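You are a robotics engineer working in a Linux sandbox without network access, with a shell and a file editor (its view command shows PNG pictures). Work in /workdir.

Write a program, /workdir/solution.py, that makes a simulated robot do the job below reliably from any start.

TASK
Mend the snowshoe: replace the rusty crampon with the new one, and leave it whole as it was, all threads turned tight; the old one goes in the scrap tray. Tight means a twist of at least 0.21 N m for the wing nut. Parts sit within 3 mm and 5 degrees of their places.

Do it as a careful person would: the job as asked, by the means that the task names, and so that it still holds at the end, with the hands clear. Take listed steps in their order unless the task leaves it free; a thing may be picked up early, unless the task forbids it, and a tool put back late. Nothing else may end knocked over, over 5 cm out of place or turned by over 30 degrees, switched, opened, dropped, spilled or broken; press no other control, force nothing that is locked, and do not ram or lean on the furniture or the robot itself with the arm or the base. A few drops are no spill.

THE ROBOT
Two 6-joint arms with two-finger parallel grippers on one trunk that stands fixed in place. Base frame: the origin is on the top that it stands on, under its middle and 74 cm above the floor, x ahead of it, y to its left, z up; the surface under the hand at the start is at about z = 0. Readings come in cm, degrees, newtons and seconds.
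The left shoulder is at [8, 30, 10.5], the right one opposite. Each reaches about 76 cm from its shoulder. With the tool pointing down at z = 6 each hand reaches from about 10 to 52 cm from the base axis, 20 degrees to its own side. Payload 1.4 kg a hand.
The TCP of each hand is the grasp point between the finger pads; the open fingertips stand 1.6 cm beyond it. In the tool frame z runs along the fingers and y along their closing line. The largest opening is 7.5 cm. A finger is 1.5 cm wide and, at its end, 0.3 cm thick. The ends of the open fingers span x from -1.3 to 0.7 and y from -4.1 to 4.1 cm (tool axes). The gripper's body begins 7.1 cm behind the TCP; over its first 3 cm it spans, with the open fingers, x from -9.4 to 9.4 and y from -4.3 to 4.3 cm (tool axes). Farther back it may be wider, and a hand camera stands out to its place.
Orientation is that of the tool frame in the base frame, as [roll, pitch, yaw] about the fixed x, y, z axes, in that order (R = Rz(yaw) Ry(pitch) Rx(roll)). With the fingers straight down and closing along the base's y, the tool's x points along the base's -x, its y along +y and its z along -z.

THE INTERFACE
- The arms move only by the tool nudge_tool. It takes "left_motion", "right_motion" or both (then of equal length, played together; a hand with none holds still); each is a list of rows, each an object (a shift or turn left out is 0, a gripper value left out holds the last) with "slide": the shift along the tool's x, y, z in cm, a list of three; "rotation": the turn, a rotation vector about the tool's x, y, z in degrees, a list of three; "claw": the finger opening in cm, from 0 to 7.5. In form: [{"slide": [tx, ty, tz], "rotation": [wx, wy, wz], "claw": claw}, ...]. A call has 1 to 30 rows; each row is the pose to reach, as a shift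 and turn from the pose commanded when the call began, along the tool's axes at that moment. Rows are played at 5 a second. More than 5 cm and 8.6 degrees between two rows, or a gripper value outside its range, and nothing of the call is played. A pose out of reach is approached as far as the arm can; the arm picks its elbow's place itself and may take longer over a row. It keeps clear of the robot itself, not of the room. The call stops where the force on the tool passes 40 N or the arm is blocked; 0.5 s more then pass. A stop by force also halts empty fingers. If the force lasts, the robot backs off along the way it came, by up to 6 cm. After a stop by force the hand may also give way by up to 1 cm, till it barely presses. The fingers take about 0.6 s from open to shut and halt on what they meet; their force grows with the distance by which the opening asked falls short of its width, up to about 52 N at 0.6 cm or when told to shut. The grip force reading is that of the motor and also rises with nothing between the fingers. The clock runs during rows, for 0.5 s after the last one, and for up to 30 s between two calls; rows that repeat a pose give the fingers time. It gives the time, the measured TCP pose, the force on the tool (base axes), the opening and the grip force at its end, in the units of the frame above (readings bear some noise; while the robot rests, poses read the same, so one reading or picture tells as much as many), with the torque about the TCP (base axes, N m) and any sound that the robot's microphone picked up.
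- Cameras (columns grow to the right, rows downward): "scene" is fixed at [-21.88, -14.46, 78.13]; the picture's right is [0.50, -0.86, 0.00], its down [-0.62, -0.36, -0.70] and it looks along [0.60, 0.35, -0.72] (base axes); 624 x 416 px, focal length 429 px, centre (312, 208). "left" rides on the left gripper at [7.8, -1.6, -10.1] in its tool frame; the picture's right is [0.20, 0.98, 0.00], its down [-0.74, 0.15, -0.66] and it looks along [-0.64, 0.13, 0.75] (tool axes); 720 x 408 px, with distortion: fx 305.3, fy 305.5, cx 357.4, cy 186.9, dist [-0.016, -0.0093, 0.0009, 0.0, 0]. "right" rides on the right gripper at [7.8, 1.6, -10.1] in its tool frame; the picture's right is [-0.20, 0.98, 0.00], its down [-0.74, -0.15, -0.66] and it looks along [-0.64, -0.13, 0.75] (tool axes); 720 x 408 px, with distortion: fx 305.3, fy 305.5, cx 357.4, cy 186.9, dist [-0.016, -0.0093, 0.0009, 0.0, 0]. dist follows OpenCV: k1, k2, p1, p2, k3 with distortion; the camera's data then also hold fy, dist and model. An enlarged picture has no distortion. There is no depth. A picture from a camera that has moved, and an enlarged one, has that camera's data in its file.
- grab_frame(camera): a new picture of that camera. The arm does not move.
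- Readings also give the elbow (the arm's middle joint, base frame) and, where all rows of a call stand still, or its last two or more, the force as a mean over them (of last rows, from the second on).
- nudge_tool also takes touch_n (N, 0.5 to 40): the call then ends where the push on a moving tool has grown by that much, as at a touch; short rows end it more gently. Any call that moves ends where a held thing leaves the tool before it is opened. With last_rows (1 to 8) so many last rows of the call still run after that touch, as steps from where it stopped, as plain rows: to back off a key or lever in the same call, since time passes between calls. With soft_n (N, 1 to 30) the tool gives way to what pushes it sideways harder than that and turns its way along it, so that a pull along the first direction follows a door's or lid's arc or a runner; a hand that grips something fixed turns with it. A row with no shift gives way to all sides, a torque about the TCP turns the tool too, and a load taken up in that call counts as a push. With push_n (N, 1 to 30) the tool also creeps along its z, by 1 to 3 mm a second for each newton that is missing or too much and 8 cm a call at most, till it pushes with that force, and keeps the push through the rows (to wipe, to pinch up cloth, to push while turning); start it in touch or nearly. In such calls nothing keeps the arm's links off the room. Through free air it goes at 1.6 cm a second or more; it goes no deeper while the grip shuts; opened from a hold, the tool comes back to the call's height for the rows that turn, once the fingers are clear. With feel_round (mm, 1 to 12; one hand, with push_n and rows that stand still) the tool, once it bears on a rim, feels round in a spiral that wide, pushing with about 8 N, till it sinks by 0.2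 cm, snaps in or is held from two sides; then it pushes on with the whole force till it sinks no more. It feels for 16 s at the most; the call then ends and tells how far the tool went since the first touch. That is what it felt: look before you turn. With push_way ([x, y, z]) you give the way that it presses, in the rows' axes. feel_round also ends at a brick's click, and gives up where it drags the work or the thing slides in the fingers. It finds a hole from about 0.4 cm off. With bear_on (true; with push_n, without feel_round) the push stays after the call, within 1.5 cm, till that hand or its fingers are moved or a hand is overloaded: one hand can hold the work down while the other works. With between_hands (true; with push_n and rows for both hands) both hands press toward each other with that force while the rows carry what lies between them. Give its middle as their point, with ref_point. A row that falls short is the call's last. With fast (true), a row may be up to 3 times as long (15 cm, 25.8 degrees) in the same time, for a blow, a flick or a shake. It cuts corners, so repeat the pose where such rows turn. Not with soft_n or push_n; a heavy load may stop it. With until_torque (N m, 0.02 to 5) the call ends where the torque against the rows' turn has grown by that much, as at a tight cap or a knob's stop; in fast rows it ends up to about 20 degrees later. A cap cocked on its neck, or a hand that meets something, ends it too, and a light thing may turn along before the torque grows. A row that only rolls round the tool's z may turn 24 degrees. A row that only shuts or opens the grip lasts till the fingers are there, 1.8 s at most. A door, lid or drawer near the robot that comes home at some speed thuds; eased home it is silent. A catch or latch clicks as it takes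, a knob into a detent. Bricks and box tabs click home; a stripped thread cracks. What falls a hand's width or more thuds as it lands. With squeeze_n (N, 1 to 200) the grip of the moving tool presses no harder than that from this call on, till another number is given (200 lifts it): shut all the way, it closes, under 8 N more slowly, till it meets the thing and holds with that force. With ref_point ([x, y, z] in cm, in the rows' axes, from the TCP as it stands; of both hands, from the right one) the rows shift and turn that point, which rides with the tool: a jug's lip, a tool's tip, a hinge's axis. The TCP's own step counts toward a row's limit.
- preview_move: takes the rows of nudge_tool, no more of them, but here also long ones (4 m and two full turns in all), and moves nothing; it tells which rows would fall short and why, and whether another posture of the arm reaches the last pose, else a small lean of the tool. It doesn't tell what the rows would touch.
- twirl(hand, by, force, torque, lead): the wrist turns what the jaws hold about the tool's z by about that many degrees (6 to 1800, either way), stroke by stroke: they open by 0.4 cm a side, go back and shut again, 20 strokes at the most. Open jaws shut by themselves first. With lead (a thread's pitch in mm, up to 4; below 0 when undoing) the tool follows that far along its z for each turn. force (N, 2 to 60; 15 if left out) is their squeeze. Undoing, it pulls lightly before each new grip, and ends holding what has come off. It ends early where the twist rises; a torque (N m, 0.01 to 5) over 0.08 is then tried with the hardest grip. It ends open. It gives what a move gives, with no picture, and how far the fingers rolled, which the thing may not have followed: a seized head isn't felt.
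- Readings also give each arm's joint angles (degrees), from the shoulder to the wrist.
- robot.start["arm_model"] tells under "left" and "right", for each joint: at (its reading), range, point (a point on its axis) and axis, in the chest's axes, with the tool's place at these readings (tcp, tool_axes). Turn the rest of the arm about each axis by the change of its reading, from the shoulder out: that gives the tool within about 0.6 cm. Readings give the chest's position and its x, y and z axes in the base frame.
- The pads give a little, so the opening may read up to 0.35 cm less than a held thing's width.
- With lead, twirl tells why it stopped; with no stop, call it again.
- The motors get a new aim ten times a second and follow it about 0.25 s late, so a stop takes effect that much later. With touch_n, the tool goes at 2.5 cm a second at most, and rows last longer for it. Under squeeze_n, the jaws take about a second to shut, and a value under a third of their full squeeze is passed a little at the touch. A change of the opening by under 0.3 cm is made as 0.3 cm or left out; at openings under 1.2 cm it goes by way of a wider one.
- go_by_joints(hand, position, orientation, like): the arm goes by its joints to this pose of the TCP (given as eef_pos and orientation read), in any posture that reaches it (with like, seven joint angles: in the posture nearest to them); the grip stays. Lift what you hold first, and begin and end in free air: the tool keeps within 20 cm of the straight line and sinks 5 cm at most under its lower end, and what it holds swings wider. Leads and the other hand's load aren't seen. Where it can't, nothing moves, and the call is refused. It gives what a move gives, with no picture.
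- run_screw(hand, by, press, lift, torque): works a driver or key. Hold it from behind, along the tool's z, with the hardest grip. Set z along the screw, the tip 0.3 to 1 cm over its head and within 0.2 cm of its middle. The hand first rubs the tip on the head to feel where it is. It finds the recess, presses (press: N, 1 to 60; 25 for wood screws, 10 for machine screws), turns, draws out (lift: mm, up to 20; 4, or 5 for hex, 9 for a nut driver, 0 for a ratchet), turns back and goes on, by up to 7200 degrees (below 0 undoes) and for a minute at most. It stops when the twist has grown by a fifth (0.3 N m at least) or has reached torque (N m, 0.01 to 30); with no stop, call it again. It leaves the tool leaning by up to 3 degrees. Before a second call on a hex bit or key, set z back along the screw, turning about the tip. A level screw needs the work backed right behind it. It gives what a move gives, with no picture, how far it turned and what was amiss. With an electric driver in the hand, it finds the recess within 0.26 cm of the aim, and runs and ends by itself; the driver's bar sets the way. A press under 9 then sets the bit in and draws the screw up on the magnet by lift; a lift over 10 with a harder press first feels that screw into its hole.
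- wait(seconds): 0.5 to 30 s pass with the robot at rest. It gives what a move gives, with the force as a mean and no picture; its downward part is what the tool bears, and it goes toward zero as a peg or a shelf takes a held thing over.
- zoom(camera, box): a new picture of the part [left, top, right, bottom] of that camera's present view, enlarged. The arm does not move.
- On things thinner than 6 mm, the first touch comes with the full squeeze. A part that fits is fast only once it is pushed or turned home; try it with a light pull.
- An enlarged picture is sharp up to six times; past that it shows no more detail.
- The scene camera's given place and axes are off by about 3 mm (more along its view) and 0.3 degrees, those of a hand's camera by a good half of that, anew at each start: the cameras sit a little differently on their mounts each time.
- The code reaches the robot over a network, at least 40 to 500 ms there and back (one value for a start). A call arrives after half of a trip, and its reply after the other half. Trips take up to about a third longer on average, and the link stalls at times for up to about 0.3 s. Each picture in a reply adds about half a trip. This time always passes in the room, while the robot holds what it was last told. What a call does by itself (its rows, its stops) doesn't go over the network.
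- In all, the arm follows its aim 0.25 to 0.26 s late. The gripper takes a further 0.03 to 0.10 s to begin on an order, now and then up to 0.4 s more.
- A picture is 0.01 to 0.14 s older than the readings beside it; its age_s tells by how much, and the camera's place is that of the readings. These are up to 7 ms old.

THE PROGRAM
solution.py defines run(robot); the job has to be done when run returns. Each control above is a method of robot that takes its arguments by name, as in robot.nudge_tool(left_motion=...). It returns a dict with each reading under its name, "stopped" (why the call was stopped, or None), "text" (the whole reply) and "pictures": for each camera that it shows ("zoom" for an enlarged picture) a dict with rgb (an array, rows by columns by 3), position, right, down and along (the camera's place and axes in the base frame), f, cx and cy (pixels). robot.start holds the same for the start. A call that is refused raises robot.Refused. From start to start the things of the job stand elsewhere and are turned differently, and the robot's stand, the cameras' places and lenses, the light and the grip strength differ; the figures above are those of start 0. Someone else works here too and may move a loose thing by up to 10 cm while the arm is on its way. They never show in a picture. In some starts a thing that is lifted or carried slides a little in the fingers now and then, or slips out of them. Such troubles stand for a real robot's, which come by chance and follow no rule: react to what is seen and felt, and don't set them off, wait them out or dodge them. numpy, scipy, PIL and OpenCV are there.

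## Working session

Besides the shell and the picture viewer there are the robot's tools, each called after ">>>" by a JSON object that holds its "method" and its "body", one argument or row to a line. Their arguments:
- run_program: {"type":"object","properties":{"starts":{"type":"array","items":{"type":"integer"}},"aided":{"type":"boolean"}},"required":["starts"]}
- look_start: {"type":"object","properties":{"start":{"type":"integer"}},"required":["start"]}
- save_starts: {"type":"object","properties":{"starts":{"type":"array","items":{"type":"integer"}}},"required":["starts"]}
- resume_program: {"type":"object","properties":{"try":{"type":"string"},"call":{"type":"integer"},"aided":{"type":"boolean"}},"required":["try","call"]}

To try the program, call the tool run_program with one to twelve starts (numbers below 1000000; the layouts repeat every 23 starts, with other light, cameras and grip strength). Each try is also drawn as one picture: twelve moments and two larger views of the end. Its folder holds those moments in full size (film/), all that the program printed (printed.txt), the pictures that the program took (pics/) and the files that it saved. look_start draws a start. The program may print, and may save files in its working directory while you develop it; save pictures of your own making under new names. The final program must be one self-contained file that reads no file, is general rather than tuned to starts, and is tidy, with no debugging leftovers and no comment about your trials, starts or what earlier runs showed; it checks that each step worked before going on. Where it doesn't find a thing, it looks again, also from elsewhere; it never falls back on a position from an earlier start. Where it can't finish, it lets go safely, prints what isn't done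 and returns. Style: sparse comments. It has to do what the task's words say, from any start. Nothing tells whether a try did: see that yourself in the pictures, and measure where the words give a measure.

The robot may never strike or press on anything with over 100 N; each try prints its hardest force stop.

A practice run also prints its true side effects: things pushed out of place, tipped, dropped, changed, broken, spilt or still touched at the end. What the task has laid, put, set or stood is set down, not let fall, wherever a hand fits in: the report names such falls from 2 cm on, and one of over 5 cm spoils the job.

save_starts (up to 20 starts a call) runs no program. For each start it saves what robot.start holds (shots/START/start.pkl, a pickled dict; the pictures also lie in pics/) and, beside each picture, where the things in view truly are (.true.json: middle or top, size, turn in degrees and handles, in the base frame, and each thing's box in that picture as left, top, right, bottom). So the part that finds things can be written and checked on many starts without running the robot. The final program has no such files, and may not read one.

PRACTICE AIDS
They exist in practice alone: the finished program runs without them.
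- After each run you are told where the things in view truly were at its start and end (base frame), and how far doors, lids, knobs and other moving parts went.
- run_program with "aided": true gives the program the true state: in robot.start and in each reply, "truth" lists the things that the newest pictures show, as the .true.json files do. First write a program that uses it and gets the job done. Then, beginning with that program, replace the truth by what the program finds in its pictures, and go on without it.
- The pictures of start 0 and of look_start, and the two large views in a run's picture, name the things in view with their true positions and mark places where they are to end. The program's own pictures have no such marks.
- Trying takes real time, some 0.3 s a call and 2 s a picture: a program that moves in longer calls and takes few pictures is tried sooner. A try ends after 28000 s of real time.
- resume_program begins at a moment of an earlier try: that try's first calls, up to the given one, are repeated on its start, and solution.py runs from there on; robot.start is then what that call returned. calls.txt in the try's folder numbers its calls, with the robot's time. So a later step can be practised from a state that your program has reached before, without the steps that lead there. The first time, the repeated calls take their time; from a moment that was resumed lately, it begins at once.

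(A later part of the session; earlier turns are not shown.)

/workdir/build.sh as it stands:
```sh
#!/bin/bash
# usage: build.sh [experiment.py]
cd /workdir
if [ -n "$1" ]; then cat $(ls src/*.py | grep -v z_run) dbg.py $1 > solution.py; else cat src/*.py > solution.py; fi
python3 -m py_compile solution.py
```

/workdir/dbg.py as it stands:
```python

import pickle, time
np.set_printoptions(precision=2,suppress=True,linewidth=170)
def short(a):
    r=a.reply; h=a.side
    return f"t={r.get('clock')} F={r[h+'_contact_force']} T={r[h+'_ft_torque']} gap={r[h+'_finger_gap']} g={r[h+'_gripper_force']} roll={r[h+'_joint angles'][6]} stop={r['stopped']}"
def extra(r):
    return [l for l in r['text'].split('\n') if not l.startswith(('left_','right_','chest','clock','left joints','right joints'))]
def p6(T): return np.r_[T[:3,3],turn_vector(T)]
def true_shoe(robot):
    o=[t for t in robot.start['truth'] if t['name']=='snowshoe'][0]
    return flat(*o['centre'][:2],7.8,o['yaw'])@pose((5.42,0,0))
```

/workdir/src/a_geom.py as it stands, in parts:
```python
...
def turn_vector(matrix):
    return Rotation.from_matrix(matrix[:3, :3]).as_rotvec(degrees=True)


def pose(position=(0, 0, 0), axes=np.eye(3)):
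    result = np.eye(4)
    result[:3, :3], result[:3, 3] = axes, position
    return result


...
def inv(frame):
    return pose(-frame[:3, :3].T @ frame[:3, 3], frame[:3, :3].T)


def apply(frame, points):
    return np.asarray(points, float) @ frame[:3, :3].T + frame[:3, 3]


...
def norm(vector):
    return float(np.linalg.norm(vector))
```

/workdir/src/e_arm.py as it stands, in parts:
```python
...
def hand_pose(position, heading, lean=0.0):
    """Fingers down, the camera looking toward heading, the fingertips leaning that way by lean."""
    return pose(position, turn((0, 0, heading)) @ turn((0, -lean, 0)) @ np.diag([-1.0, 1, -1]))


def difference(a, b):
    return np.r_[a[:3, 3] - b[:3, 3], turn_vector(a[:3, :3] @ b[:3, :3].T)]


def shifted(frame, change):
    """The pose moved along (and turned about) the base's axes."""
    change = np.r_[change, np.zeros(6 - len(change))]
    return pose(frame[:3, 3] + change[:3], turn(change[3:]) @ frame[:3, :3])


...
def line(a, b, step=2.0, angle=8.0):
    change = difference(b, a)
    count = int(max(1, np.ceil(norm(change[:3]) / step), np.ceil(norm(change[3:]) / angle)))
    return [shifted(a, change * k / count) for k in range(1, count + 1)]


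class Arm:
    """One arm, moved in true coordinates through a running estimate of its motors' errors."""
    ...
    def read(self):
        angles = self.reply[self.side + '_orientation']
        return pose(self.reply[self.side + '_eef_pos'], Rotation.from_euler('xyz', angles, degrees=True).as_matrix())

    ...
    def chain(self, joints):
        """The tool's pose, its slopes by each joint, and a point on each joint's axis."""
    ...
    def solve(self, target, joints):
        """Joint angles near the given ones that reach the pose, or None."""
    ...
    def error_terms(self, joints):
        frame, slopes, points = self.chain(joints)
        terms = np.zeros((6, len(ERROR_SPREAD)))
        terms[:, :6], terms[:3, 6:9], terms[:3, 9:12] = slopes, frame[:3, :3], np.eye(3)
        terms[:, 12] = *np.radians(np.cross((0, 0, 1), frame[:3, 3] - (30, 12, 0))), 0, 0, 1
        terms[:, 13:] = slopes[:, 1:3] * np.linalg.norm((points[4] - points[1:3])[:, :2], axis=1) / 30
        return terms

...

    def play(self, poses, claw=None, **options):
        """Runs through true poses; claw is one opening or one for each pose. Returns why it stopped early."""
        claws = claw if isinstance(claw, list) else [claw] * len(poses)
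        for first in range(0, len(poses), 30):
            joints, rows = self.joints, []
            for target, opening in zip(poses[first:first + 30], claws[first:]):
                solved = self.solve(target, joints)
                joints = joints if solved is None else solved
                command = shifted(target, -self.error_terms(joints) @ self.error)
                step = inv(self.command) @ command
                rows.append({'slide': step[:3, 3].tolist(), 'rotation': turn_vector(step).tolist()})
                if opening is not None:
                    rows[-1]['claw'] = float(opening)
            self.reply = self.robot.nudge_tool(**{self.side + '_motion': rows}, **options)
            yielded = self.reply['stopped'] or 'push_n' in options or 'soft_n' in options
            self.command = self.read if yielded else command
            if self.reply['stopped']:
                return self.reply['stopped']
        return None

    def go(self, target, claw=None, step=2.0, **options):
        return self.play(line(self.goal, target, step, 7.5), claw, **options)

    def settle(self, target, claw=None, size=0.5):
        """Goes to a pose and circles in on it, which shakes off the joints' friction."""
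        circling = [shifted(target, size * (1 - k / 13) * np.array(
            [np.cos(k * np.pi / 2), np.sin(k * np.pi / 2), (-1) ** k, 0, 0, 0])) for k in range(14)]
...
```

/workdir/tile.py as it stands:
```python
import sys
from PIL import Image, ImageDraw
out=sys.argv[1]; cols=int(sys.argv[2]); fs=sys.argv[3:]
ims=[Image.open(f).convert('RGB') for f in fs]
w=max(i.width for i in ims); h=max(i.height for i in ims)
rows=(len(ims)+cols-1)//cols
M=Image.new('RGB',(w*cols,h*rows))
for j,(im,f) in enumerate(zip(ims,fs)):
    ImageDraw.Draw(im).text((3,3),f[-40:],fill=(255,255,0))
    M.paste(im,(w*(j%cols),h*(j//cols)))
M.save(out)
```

```bash
cd /workdir; d=$(ls -dt runs/*|head -1); head -8 $d/printed.txt; python3 tile.py v/a.png 3 $(ls $d/pics/*zoom.png | tail -3)
```

```text
  look [ 0.16  0.06 -0.06  2.6  -0.83 -0.6 ] 0.92 nut [-3.38  0.    0.75  0.16  0.01  0.57] 0.88 tool in nut [-0.15  0.2   5.67]
80 [-0.   -0.   -0.24  0.72  0.39 -0.35] [ 0.05  0.2   0.11  0.5  -0.24  0.07] [ 0.02  0.12 -0.01  0.36 -0.24  0.17]
-90 [ 0.03  0.04 -0.23  0.35  0.35  0.44] [-0.14 -0.02 -0.06  0.24  0.19 -0.05] [-0.08 -0.04 -0.18  0.24  0.19 -0.15]
0 [-0.18 -0.02  0.03 -0.07 -0.27 -0.47] [-0.09  0.04  0.03  0.05 -0.11 -0.07] [-0.08  0.08 -0.13  0.16  0.05 -0.07]
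90 [-0.06 -0.15 -0.23  0.33  0.37 -0.65] [-0.04 -0.07  0.13  0.09 -0.32 -0.32] [-0.06  0.02  0.1   0.12 -0.1  -0.13]
-90 [   0.16    0.08    0.16   -2.26   -6.23 -139.52] [   0.07   -0.04    0.28   -2.38   -6.6  -139.91] [  -0.13   -0.05    0.33   -2.81   -6.21 -139.82]
0 [ -0.18  -0.01   0.15   2.18   6.04 129.87] [ -0.09   0.09   0.54   1.46   6.05 129.77] [ -0.57   0.09   0.14   1.73   6.07 129.87]
  look [-0.2   0.07 -0.06  0.12  0.12 -0.03] 0.9 nut [-3.4  -0.02  0.77  0.02  0.18  0.49] 0.87 tool in nut [-0.32 -0.67  5.29]
```

```bash
cd /workdir; cat > e7.py <<'E'
def run(robot):
    L=Arm(robot,'left'); S=true_shoe(robot)
    L.go(shifted(L.goal,(-2,0,4.5)))
    az=np.degrees(np.arctan2(S[1,3]-30,S[0,3]-6))
    st=apply(S,(0,0,7)); rng=np.random.default_rng(0)
    def cone(T,a,n,per):
        return [shifted(T,a*(1-k/n)*np.array([0,0,0,np.cos(k*2*np.pi/per),np.sin(k*2*np.pi/per),np.cos(k*2*np.pi/per+.8)])) for k in range(n+1)]
    def joint(T,a,n,per):
        q=L.solve(T,L.joints); _,J,_=L.chain(q)
        return [shifted(T,J@(np.array([.7,.7,-1,1,1,1.5])*a*(1-k/n)*np.cos(k*2*np.pi/per))) for k in range(n+1)]
    def oneway(T,a):
        q=L.solve(T,L.joints); _,J,_=L.chain(q)
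        return [shifted(T,J@(np.array([1,-1,-1,1,1,1.5])*a*f)) for f in (1,1,1,.8,.6,.4,.2,0)]
    modes={'cone2.5/16/4':lambda T:cone(T,2.5,16,4),'cone2/24/6':lambda T:cone(T,2,24,6),'joint1.3/16/4':lambda T:joint(T,1.3,16,4),'joint1.3/16/2':lambda T:joint(T,1.3,16,2),'joint1/28/4':lambda T:joint(T,1,28,4),'oneway':lambda T:oneway(T,1.5),
      'circle':lambda T:[shifted(T,.6*(1-k/16)*np.array([np.cos(k*np.pi/2),np.sin(k*np.pi/2),(-1)**k,0,0,0])) for k in range(17)]}
    for base in (-70,):
      L.go(hand_pose(st,az+base))
      for name,f in modes.items():
        errs=[]
        for k in range(6):
            T=hand_pose(st+rng.uniform(-.7,.7,3),az+base+rng.uniform(-6,6))
            L.play([T]+f(T)); errs.append(difference(L.read,L.command))
        print(name.ljust(14),np.mean(errs,0),np.std(errs,0))
E
./build.sh e7.py
```

```text
(no output)
```

>>> {"method": "run_program", "body": {
  "starts": [22,8,5],
  "aided": true
}}

```text
start 22: the program crashed; ended at 14 s after 5 calls; force stops 0; side effects: none; picture: runs/010_start22/film.png
truly, at the start (base frame, cm): crampon middle [31.2, -13.9, 1.1], turned -19.0 degrees; clamp bar middle [33.5, 10.0, 9.3], turned -90.0 degrees; wing nut middle [33.5, 13.4, 9.9], turned -90.0 degrees; wing nut middle [33.5, 6.6, 9.9], turned -90.0 degrees; rusty crampon middle [33.5, 10.0, 8.9], turned -90.0 degrees; scrap top [30.2, 51.9, 0.4], turned -108.0 degrees; snowshoe middle [33.5, 15.4, 6.0], turned -90.0 degrees; leaflet middle [59.1, 27.2, 13.3], turned -88.0 degrees; scrap tray middle [30.2, 51.9, 1.6], turned -108.0 degrees
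truly, at the end (base frame, cm): crampon middle [31.2, -13.9, 1.1], turned -19.0 degrees; wing nut middle [33.5, 13.4, 9.9], turned -90.0 degrees; rusty crampon middle [33.5, 10.0, 8.9], turned -90.0 degrees; scrap top [30.2, 51.9, 0.4], turned -108.0 degrees; snowshoe middle [33.5, 15.4, 6.0], turned -90.0 degrees; leaflet middle [59.1, 27.2, 13.3], turned -88.0 degrees; scrap tray middle [30.2, 51.9, 1.6], turned -108.0 degrees
Traceback (most recent call last):
  File "solution.py", line 573, in run
    L.play([T]+f(T)); errs.append(difference(L.read,L.command))
    ~~~~~~^^^^^^^^^^
  File "solution.py", line 520, in play
    self.reply = self.robot.nudge_tool(**{self.side + '_motion': rows}, **options)
                 ~~~~~~~~~~~~~~~~~~~~~^^^^^^^^^^^^^^^^^^^^^^^^^^^^^^^^^^^^^^^^^^^^
Refused: row 1 steps farther than a row can; nothing moved

start 8: the program crashed; ended at 14 s after 5 calls; force stops 0; side effects: none; picture: runs/010_start8/film.png
truly, at the start (base frame, cm): crampon middle [15.3, -4.2, 1.1], turned -157.0 degrees; clamp bar middle [27.2, 15.2, 9.3], turned -135.0 degrees; wing nut middle [29.6, 17.6, 9.9], turned -135.0 degrees; wing nut middle [24.8, 12.8, 9.9], turned -135.0 degrees; rusty crampon middle [27.2, 15.2, 8.9], turned -135.0 degrees; scrap top [48.1, 50.2, 0.4], turned -151.0 degrees; snowshoe middle [31.1, 19.0, 6.0], turned -135.0 degrees; scrap tray middle [48.1, 50.2, 1.6], turned -151.0 degrees; leaflet middle [59.2, 5.0, 13.3], turned -136.0 degrees; leaflet middle [69.7, -20.2, 13.3], turned 45.0 degrees; long tube middle [67.6, -49.9, 8.3], turned 45.0 degrees
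truly, at the end (base frame, cm): crampon middle [15.3, -4.2, 1.1], turned -157.0 degrees; clamp bar middle [27.2, 15.2, 9.3], turned -135.0 degrees; wing nut middle [29.6, 17.6, 9.9], turned -135.0 degrees; wing nut middle [24.8, 12.8, 9.9], turned -135.0 degrees; rusty crampon middle [27.2, 15.2, 8.9], turned -135.0 degrees; scrap top [48.1, 50.2, 0.4], turned -151.0 degrees; snowshoe middle [31.1, 19.0, 6.0], turned -135.0 degrees; leaflet middle [69.7, -20.2, 13.3], turned 45.0 degrees; leaflet middle [59.2, 5.0, 13.3], turned -136.0 degrees; long tube middle [67.6, -49.9, 8.3], turned 45.0 degrees; scrap tray middle [48.1, 50.2, 1.6], turned -151.0 degrees
Traceback (most recent call last):
  File "solution.py", line 573, in run
    L.play([T]+f(T)); errs.append(difference(L.read,L.command))
    ~~~~~~^^^^^^^^^^
  File "solution.py", line 520, in play
    self.reply = self.robot.nudge_tool(**{self.side + '_motion': rows}, **options)
                 ~~~~~~~~~~~~~~~~~~~~~^^^^^^^^^^^^^^^^^^^^^^^^^^^^^^^^^^^^^^^^^^^^
Refused: row 1 steps farther than a row can; nothing moved

start 5: the program crashed; ended at 14 s after 5 calls; force stops 0; side effects: none; picture: runs/010_start5/film.png
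truly, at the start (base frame, cm): crampon middle [27.9, -9.1, 1.1], turned -45.0 degrees; clamp bar middle [33.5, 20.0, 9.3], turned -90.0 degrees; wing nut middle [33.5, 23.4, 9.9], turned -90.0 degrees; wing nut middle [33.5, 16.6, 9.9], turned -90.0 degrees; rusty crampon middle [33.5, 20.0, 8.9], turned -90.0 degrees; scrap top [30.1, 62.6, 0.4], turned -106.0 degrees; snowshoe middle [33.5, 25.4, 6.0], turned -90.0 degrees; leaflet middle [58.6, 30.8, 13.3], turned -80.0 degrees; scrap tray middle [30.1, 62.6, 1.6], turned -106.0 degrees
truly, at the end (base frame, cm): crampon middle [27.9, -9.1, 1.1], turned -45.0 degrees; clamp bar middle [33.5, 20.0, 9.3], turned -90.0 degrees; wing nut middle [33.5, 23.4, 9.9], turned -90.0 degrees; rusty crampon middle [33.5, 20.0, 8.9], turned -90.0 degrees; scrap top [30.1, 62.6, 0.4], turned -106.0 degrees; snowshoe middle [33.5, 25.4, 6.0], turned -90.0 degrees; leaflet middle [58.6, 30.8, 13.3], turned -80.0 degrees; scrap tray middle [30.1, 62.6, 1.6], turned -106.0 degrees
Traceback (most recent call last):
  File "solution.py", line 573, in run
    L.play([T]+f(T)); errs.append(difference(L.read,L.command))
    ~~~~~~^^^^^^^^^^
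  File "solution.py", line 520, in play
    self.reply = self.robot.nudge_tool(**{self.side + '_motion': rows}, **options)
                 ~~~~~~~~~~~~~~~~~~~~~^^^^^^^^^^^^^^^^^^^^^^^^^^^^^^^^^^^^^^^^^^^^
Refused: row 1 steps farther than a row can; nothing moved
```

```bash
cd /workdir; python3 - <<'E'
s=open('src/e_arm.py').read()
a=s.index("    def play(self"); b=s.index("    def go(self")
s=s[:a]+'''    def play(self, poses, claw=None, **options):
        """Runs through true poses; claw is one opening or one for each pose. Returns why it stopped early."""
        claws = claw if isinstance(claw, list) else [claw] * len(poses)
        joints, last, steps = self.joints, self.command, []
        for target, opening in zip(poses, claws):
            solved = self.solve(target, joints)
            joints = joints if solved is None else solved
            command = shifted(target, -self.error_terms(joints) @ self.error)
            steps += [(part, opening) for part in line(last, command, 4.8, 24 if options.get('fast') else 8.4)]
            last = command
        for first in range(0, len(steps), 30):
            rows = []
            for command, opening in steps[first:first + 30]:
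                step = inv(self.command) @ command
                rows.append({'slide': step[:3, 3].tolist(), 'rotation': turn_vector(step).tolist()})
                if opening is not None:
                    rows[-1]['claw'] = float(opening)
            self.reply = self.robot.nudge_tool(**{self.side + '_motion': rows}, **options)
            lag = difference(self.read, command)
            stopped = self.reply['stopped'] or ('fell short' if norm(lag[:3]) > 2.5 or norm(lag[3:]) > 8 else None)
            self.command = self.read if stopped or 'push_n' in options else command
            if stopped:
                return stopped
        return None

'''+s[b:]
open('src/e_arm.py','w').write(s)
E
./build.sh e7.py
```

```text
(no output)
```

>>> {"method": "run_program", "body": {
  "starts": [22,8,5],
  "aided": true
}}

```text
start 22: the program ran to its end; ended at 203 s after 45 calls; force stops 0; side effects: none; picture: runs/011_start22/film.png
truly, at the start (base frame, cm): crampon middle [31.2, -13.9, 1.1], turned -19.0 degrees; clamp bar middle [33.5, 10.0, 9.3], turned -90.0 degrees; wing nut middle [33.5, 13.4, 9.9], turned -90.0 degrees; wing nut middle [33.5, 6.6, 9.9], turned -90.0 degrees; rusty crampon middle [33.5, 10.0, 8.9], turned -90.0 degrees; scrap top [30.2, 51.9, 0.4], turned -108.0 degrees; snowshoe middle [33.5, 15.4, 6.0], turned -90.0 degrees; leaflet middle [59.1, 27.2, 13.3], turned -88.0 degrees; scrap tray middle [30.2, 51.9, 1.6], turned -108.0 degrees
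truly, at the end (base frame, cm): crampon middle [31.2, -13.9, 1.1], turned -19.0 degrees; clamp bar middle [33.5, 10.0, 9.3], turned -90.0 degrees; wing nut middle [33.5, 13.4, 9.9], turned -90.0 degrees; rusty crampon middle [33.5, 10.0, 8.9], turned -90.0 degrees; scrap top [30.2, 51.9, 0.4], turned -108.0 degrees; snowshoe middle [33.5, 15.4, 6.0], turned -90.0 degrees; leaflet middle [59.1, 27.2, 13.3], turned -88.0 degrees; scrap tray middle [30.2, 51.9, 1.6], turned -108.0 degrees
cone2.5/16/4   [-0.   -0.01 -0.12  0.12  0.1  -0.12] [0.07 0.08 0.09 0.24 0.14 0.05]
cone2/24/6     [ 0.04 -0.04 -0.14 -0.05  0.04 -0.03] [0.02 0.05 0.07 0.13 0.15 0.09]
joint1.3/16/4  [-0.07  0.01 -0.09  0.21  0.11  0.12] [0.04 0.09 0.06 0.08 0.11 0.06]
joint1.3/16/2  [-0.05 -0.01 -0.11  0.16  0.1   0.05] [0.03 0.03 0.08 0.09 0.12 0.08]
joint1/28/4    [-0.   -0.02 -0.15  0.11  0.06  0.14] [0.04 0.03 0.08 0.17 0.17 0.1 ]
oneway         [-0.11  0.01  0.35 -0.17 -0.7   0.18] [0.03 0.06 0.09 0.15 0.09 0.11]
circle         [-0.08 -0.01 -0.15  0.16  0.01 -0.02] [0.06 0.03 0.09 0.07 0.11 0.09]

start 8: the program ran to its end; ended at 206 s after 45 calls; force stops 0; side effects: none; picture: runs/011_start8/film.png
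truly, at the start (base frame, cm): crampon middle [15.3, -4.2, 1.1], turned -157.0 degrees; clamp bar middle [27.2, 15.2, 9.3], turned -135.0 degrees; wing nut middle [29.6, 17.6, 9.9], turned -135.0 degrees; wing nut middle [24.8, 12.8, 9.9], turned -135.0 degrees; rusty crampon middle [27.2, 15.2, 8.9], turned -135.0 degrees; scrap top [48.1, 50.2, 0.4], turned -151.0 degrees; snowshoe middle [31.1, 19.0, 6.0], turned -135.0 degrees; scrap tray middle [48.1, 50.2, 1.6], turned -151.0 degrees; leaflet middle [59.2, 5.0, 13.3], turned -136.0 degrees; leaflet middle [69.7, -20.2, 13.3], turned 45.0 degrees; long tube middle [67.6, -49.9, 8.3], turned 45.0 degrees
truly, at the end (base frame, cm): crampon middle [15.3, -4.2, 1.1], turned -157.0 degrees; clamp bar middle [27.2, 15.2, 9.3], turned -135.0 degrees; wing nut middle [29.6, 17.6, 9.9], turned -135.0 degrees; wing nut middle [24.8, 12.8, 9.9], turned -135.0 degrees; rusty crampon middle [27.2, 15.2, 8.9], turned -135.0 degrees; scrap top [48.1, 50.2, 0.4], turned -151.0 degrees; snowshoe middle [31.1, 19.0, 6.0], turned -135.0 degrees; leaflet middle [69.7, -20.2, 13.3], turned 45.0 degrees; leaflet middle [59.2, 5.0, 13.3], turned -136.0 degrees; long tube middle [67.6, -49.9, 8.3], turned 45.0 degrees; scrap tray middle [48.1, 50.2, 1.6], turned -151.0 degrees
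cone2.5/16/4   [ 0.01  0.06 -0.06  0.13  0.06 -0.01] [0.05 0.02 0.04 0.1  0.1  0.05]
cone2/24/6     [-0.04  0.09 -0.02  0.13  0.07  0.1 ] [0.03 0.02 0.03 0.1  0.1  0.06]
joint1.3/16/4  [-0.    0.03 -0.04  0.12  0.1   0.13] [0.03 0.04 0.07 0.11 0.11 0.11]
joint1.3/16/2  [-0.01  0.05 -0.06  0.1   0.08  0.04] [0.04 0.03 0.03 0.1  0.09 0.07]
joint1/28/4    [-0.02  0.03 -0.05  0.1   0.13  0.01] [0.03 0.04 0.04 0.09 0.07 0.09]
oneway         [-0.02 -0.    0.28 -0.15 -0.57  0.1 ] [0.04 0.04 0.04 0.12 0.1  0.16]
circle         [-0.02  0.04 -0.09  0.14  0.09 -0.  ] [0.03 0.03 0.06 0.11 0.06 0.11]

start 5: the program ran to its end; ended at 207 s after 45 calls; force stops 0; side effects: none; picture: runs/011_start5/film.png
truly, at the start (base frame, cm): crampon middle [27.9, -9.1, 1.1], turned -45.0 degrees; clamp bar middle [33.5, 20.0, 9.3], turned -90.0 degrees; wing nut middle [33.5, 23.4, 9.9], turned -90.0 degrees; wing nut middle [33.5, 16.6, 9.9], turned -90.0 degrees; rusty crampon middle [33.5, 20.0, 8.9], turned -90.0 degrees; scrap top [30.1, 62.6, 0.4], turned -106.0 degrees; snowshoe middle [33.5, 25.4, 6.0], turned -90.0 degrees; leaflet middle [58.6, 30.8, 13.3], turned -80.0 degrees; scrap tray middle [30.1, 62.6, 1.6], turned -106.0 degrees
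truly, at the end (base frame, cm): crampon middle [27.9, -9.1, 1.1], turned -45.0 degrees; clamp bar middle [33.5, 20.0, 9.3], turned -90.0 degrees; wing nut middle [33.5, 23.4, 9.9], turned -90.0 degrees; rusty crampon middle [33.5, 20.0, 8.9], turned -90.0 degrees; scrap top [30.1, 62.6, 0.4], turned -106.0 degrees; snowshoe middle [33.5, 25.4, 6.0], turned -90.0 degrees; leaflet middle [58.6, 30.8, 13.3], turned -80.0 degrees
cone2.5/16/4   [ 0.34  0.09 -1.4   0.11  0.02 -0.  ] [0.05 0.04 0.04 0.12 0.07 0.1 ]
cone2/24/6     [ 0.43  0.06 -1.4  -0.   -0.15  0.06] [0.05 0.05 0.07 0.12 0.16 0.08]
joint1.3/16/4  [ 0.41  0.07 -1.36  0.09 -0.11  0.09] [0.08 0.06 0.06 0.1  0.2  0.1 ]
joint1.3/16/2  [ 0.39  0.05 -1.38  0.04 -0.15  0.08] [0.05 0.05 0.06 0.07 0.1  0.12]
joint1/28/4    [ 0.35  0.09 -1.42  0.14  0.02  0.  ] [0.06 0.05 0.03 0.07 0.1  0.09]
oneway         [ 0.36  0.05 -1.02  0.1  -0.84  0.28] [0.06 0.06 0.03 0.14 0.04 0.14]
circle         [ 0.39  0.07 -1.42  0.25 -0.05  0.06] [0.07 0.06 0.07 0.13 0.22 0.06]
```

```bash
cd /workdir; ls; ls src runs; cat build.sh; cat src/a_geom.py src/b_body.py src/c_parts.py
```

```text
F.json
P.json
__pycache__
base.py
build.sh
dbg.py
dev.py
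e1.py
e2.py
e3.py
e4.py
e5.py
e5h.py
e6.py
e7.py
err.pkl
lib.py
mont.py
o.txt
pics
pm.py
runs
shots
solution.py
src
start0
t1.py
t2.py
t3.py
t4.py
t5.py
t6.py
tile.py
v
runs:
003_start22
003_start4
003_start6
004_start4
005_start22
006_start4
007_start22
007_start5
007_start8
008_start22
009_start22
010_start22
010_start5
010_start8
011_start22
011_start5
011_start8

src:
a_geom.py
b_body.py
c_parts.py
d_view.py
e_arm.py
#!/bin/bash
# usage: build.sh [experiment.py]
cd /workdir
if [ -n "$1" ]; then cat $(ls src/*.py | grep -v z_run) dbg.py $1 > solution.py; else cat src/*.py > solution.py; fi
python3 -m py_compile solution.py
"""Replace the rusty crampon of a snowshoe. Lengths are in cm, angles in degrees, poses are 4x4 matrices."""
import cv2
import numpy as np
from scipy.optimize import least_squares
from scipy.spatial import ConvexHull
from scipy.spatial.transform import Rotation


# ---------------------------------------------------------------- poses

def turn(vector):
    return Rotation.from_rotvec(vector, degrees=True).as_matrix()


def turn_vector(matrix):
    return Rotation.from_matrix(matrix[:3, :3]).as_rotvec(degrees=True)


def pose(position=(0, 0, 0), axes=np.eye(3)):
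    result = np.eye(4)
    result[:3, :3], result[:3, 3] = axes, position
    return result


def flat(x, y, z, yaw=0.0):
    return pose((x, y, z), turn((0, 0, yaw)))


def inv(frame):
    return pose(-frame[:3, :3].T @ frame[:3, 3], frame[:3, :3].T)


def apply(frame, points):
    return np.asarray(points, float) @ frame[:3, :3].T + frame[:3, 3]


def wrap(angle, period=360.0):
    return (angle + period / 2) % period - period / 2


def yaw_of(frame):
    return np.degrees(np.arctan2(frame[1, 0] - frame[0, 1], frame[0, 0] + frame[1, 1]))


def tilt_of(frame):
    return np.degrees(np.arccos(np.clip(frame[2, 2], -1, 1)))


def unit(vectors):
    return vectors / np.maximum(np.linalg.norm(vectors, axis=-1, keepdims=True), 1e-9)


def norm(vector):
    return float(np.linalg.norm(vector))


# ---------------------------------------------------------------- shapes

# Typical looks as (log red/green, log green/blue, weighted log brightness); ANY and CHROME have none.
ANY, CHROME, BLUE, BLACK, GREY, RUST, YELLOW, ORANGE, RED, WOOD, HOLE = range(11)
LOOKS = np.array([[0, 0, 0], [0, 0, 0], [-0.8, -0.3, -0.2], [0.03, 0.08, -0.35], [0.03, 0.08, 0.0],
                  [0.55, 0.35, -0.25], [0.15, 1.4, 0.1], [0.7, 0.9, 0.0], [1.2, 0.2, -0.1],
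                  [0.22, 0.5, 0.15], [0.1, 0.2, -0.5]])


class Body:
    """Convex solids, and points sampled along their edges."""

    def __init__(self, spacing):
        self.spacing = spacing
        self.solids = []
        self.samples = np.zeros((0, 15))

    def _sample(self, a, b, normal_a, normal_b, sharp, inner=-1):
        length = norm(b - a)
        count = max(1, round(length / self.spacing))
        rows = [[*(a + (b - a) * (k + 0.5) / count), *(b - a) / length, *normal_a, *normal_b,
                 sharp, inner, length / count / self.spacing] for k in range(count)]
        self.samples = np.vstack([self.samples, rows])

    def solid(self, points, colour, edges=True):
        points = np.array(points, float)
        hull = ConvexHull(points)
        centre = points.mean(0)
        planes = np.unique(hull.equations.round(6), axis=0)
        self.solids.append((planes, centre, np.linalg.norm(points - centre, axis=1).max(), colour))
        normals = hull.equations[:, :3]
        for i, corners in enumerate(hull.simplices if edges else []):
            for k, j in enumerate(hull.neighbors[i]):
                bend = normals[i] @ normals[j]
                if j > i and bend < 0.9999:
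                    self._sample(*points[np.delete(corners, k)], normals[i], normals[j], bend < 0.85)

    def box(self, xs, ys, zs, colour, edges=True):
        self.solid([(x, y, z) for x in xs for y in ys for z in zs], colour, edges)

    def rod(self, stations, colour, sides=16, edges=True):
        """A solid of revolution through (centre, radius) stations."""
        axis = unit(np.subtract(stations[-1][0], stations[0][0]).astype(float))
        u = unit(np.cross(axis, (0, 1, 0) if abs(axis[1]) < 0.9 else (1, 0, 0)))
        angles = np.arange(sides) * 2 * np.pi / sides
        circle = np.outer(np.cos(angles), u) + np.outer(np.sin(angles), np.cross(axis, u))
        self.solid(np.vstack([np.add(c, r * circle) for c, r in stations]), colour, edges)

    def ring(self, x, y, z, radius, inner):
        """The rim of a hole in a face that looks up."""
        angles = np.linspace(0, 2 * np.pi, 21)
        points = np.c_[x + radius * np.cos(angles), y + radius * np.sin(angles), np.full(21, z)]
            self._sample(a, b, (0, 0, 1), (0, 0, 1), True, inner)


def cast(origin, rays, things):
    """Depth, colour and normal of the first solid along each ray."""
    depth = np.full(len(rays), np.inf)
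    colours = np.full(len(rays), ANY)
    normals = np.zeros((len(rays), 3))
    for body, frame in things:
        start, ways = apply(inv(frame), origin), rays @ frame[:3, :3]
        for planes, centre, radius, colour in body.solids:
            along = ways @ (centre - start)
            near = np.flatnonzero(norm(centre - start) ** 2 - along ** 2 < radius ** 2)
            if not len(near):
                continue
            slope = ways[near] @ planes[:, :3].T
            t = -(planes[:, :3] @ start + planes[:, 3] + 0.002) / np.where(slope == 0, 1e-12, slope)
            entries = np.where(slope < 0, t, -np.inf)
            entry, leave = entries.max(1), np.where(slope >= 0, t, np.inf).min(1)
            hit = (entry < leave) & (entry > 0) & (entry < depth[near])
            depth[near[hit]], colours[near[hit]] = entry[hit], colour
            normals[near[hit]] = planes[entries[hit].argmax(1), :3] @ frame[:3, :3].T
    return depth, colours, normals


PLATE_Z = 7.8
STUDS = (-3.4, 3.4)
STUD_TOP = 2.0
CRAMPON_THICK, BAR_THICK = 0.3, 0.5
KEY = (1.2, -1.7)
FRAME_HALF = [(-26.8, 0.7, -0.81), (-25.07, 3.96, -0.81), (-19.27, 6.6, -0.81), (7.5, 6.6, -0.81),
              (12.5, 5.53, -2.0), (15.8, 2.47, -3.8)]
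FRAME_LOOP = np.array(FRAME_HALF + [(x, -y, z) for x, y, z in FRAME_HALF[::-1]])


def make_shoe():
    """The snowshoe about the middle of its binding plate's face, with x toward the nose."""
    body = Body(0.3)
    body.solid([(x * (5.69 - dx), y * (3.39 - dy), z) for x in (-1, 1) for y in (-1, 1)
                for dx, dy, z in ((0.11, 0.11, 0), (0, 0.11, -0.11), (0.11, 0, -0.11), (0, 0.11, -0.39),
                                  (0.11, 0, -0.39), (0.11, 0.11, -0.5))], BLACK)
    body.rod([((*KEY, 0), 0.3), ((*KEY, 0.4), 0.3), ((*KEY, 0.65), 0.18)], ORANGE)
    for a, b in zip(FRAME_LOOP, np.roll(FRAME_LOOP, 1, 0)):
        body.rod([(a, 0.75), (b, 0.75)], BLUE)
    deck = [(-6.45, 6.6), (-19.27, 6.6), (-24.5, 3.5), (-26.5, 0.5)]
    body.solid([(x, s * y, z) for x, y in deck for s in (-1, 1) for z in (-0.88, -0.68)], BLACK)
    body.solid([(x, s * y, z + dz) for x, y, z in FRAME_HALF[3:] for s in (-1, 1) for dz in (-0.1, 0.1)], BLACK, False)
    body.box((-1.61, 1.61), (-6.6, 6.6), (-0.92, -0.62), BLACK)
    return body


def make_stud():
    body = Body(0.08)
    body.rod([((0, 0, 0), 0.3), ((0, 0, STUD_TOP - 0.15), 0.3), ((0, 0, STUD_TOP), 0.2)], CHROME)
    return body


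def make_crampon(colour):
    body = Body(0.2)
    body.box((-5.4, 5.4), (-2.7, 2.7), (0, CRAMPON_THICK), colour)
    for s in (-1, 1):
        ys = (s * 2.7, s * 2.45)
        body.box((-1.6, 1.6), ys, (CRAMPON_THICK, 1.29), colour)
        for x in (-4.4, -2.5, 2.5):
            body.solid([(x + k * half, y, z) for k in (-1, 1) for y in ys
                        for half, z in ((0.79, CRAMPON_THICK), (0.15, 1.49))], colour)
        body.solid([(x, s * 1.8 + k * half, z) for k in (-1, 1) for x in (5.15, 5.4)
                    for half, z in ((0.9, CRAMPON_THICK), (0.15, 2.09))], colour)
    for x, y in ((STUDS[0], 0), (STUDS[1], 0), KEY):
        body.ring(x, y, CRAMPON_THICK, 0.375, ANY)
    return body


def make_bar():
    body = Body(0.15)
    body.box((-4.6, 4.6), (-1.05, 1.05), (0, BAR_THICK), YELLOW)
    body.solid([(x * (0.79 - dx), y * (0.79 - dy), z) for x in (-1, 1) for y in (-1, 1)
                for dx, dy, z in ((0.06, 0.06, 2.25), (0, 0.06, 2.19), (0.06, 0, 2.19), (0, 0.06, 0.4), (0.06, 0, 0.4))],
               YELLOW)
    for x in STUDS:
        body.ring(x, 0, BAR_THICK, 0.375, ANY)
    return body


def make_nut():
    body = Body(0.1)
    body.rod([((0, 0, 0), 0.863), ((0, 0, 1.3), 0.863)], CHROME, 24)
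    body.ring(0, 0, 1.3, 0.33, ANY)
    wing = ((0.53, 1.3), (0.9, 2.48), (1.495, 2.48), (1.495, 1.1), (0.81, 0.56), (0.53, 0.56))
    for s in (-1, 1):
        body.solid([(s * x, y, z) for y in (-0.195, 0.195) for x, z in wing], CHROME)
    return body


def make_finger(side):
    body = Body(0.15)
    tip = [(x, y, 1.43) for x in (0.63, -0.52) for y in (0, 0.25)]
    knee = [(x, y, -1.14) for x in (0.61, -2.85) for y in (0.08, 0.73)]
    root = [(0.6, 0.355, -5.4), (-6.4, 0.355, -5.4), (0.54, 2.56, -5.4), (-6.4, 1.28, -5.4)]
    body.solid(np.multiply(tip + knee, (1, side, 1)), BLACK)
    body.solid(np.multiply(knee + root, (1, side, 1)), BLACK)
    body.box((-9.4, 0.7), (side * -4.0, side * 2.6), (-9.0, -5.9), BLACK, False)
    return body


SHOE, STUD, BAR, NUT = make_shoe(), make_stud(), make_bar(), make_nut()
OLD, NEW = make_crampon(RUST), make_crampon(GREY)
FINGERS = {side: make_finger(side) for side in (-1, 1)}


def fingers(gap, tool=np.eye(4)):
    return [(body, tool @ pose((0, side * gap / 2, 0))) for side, body in FINGERS.items()]
```

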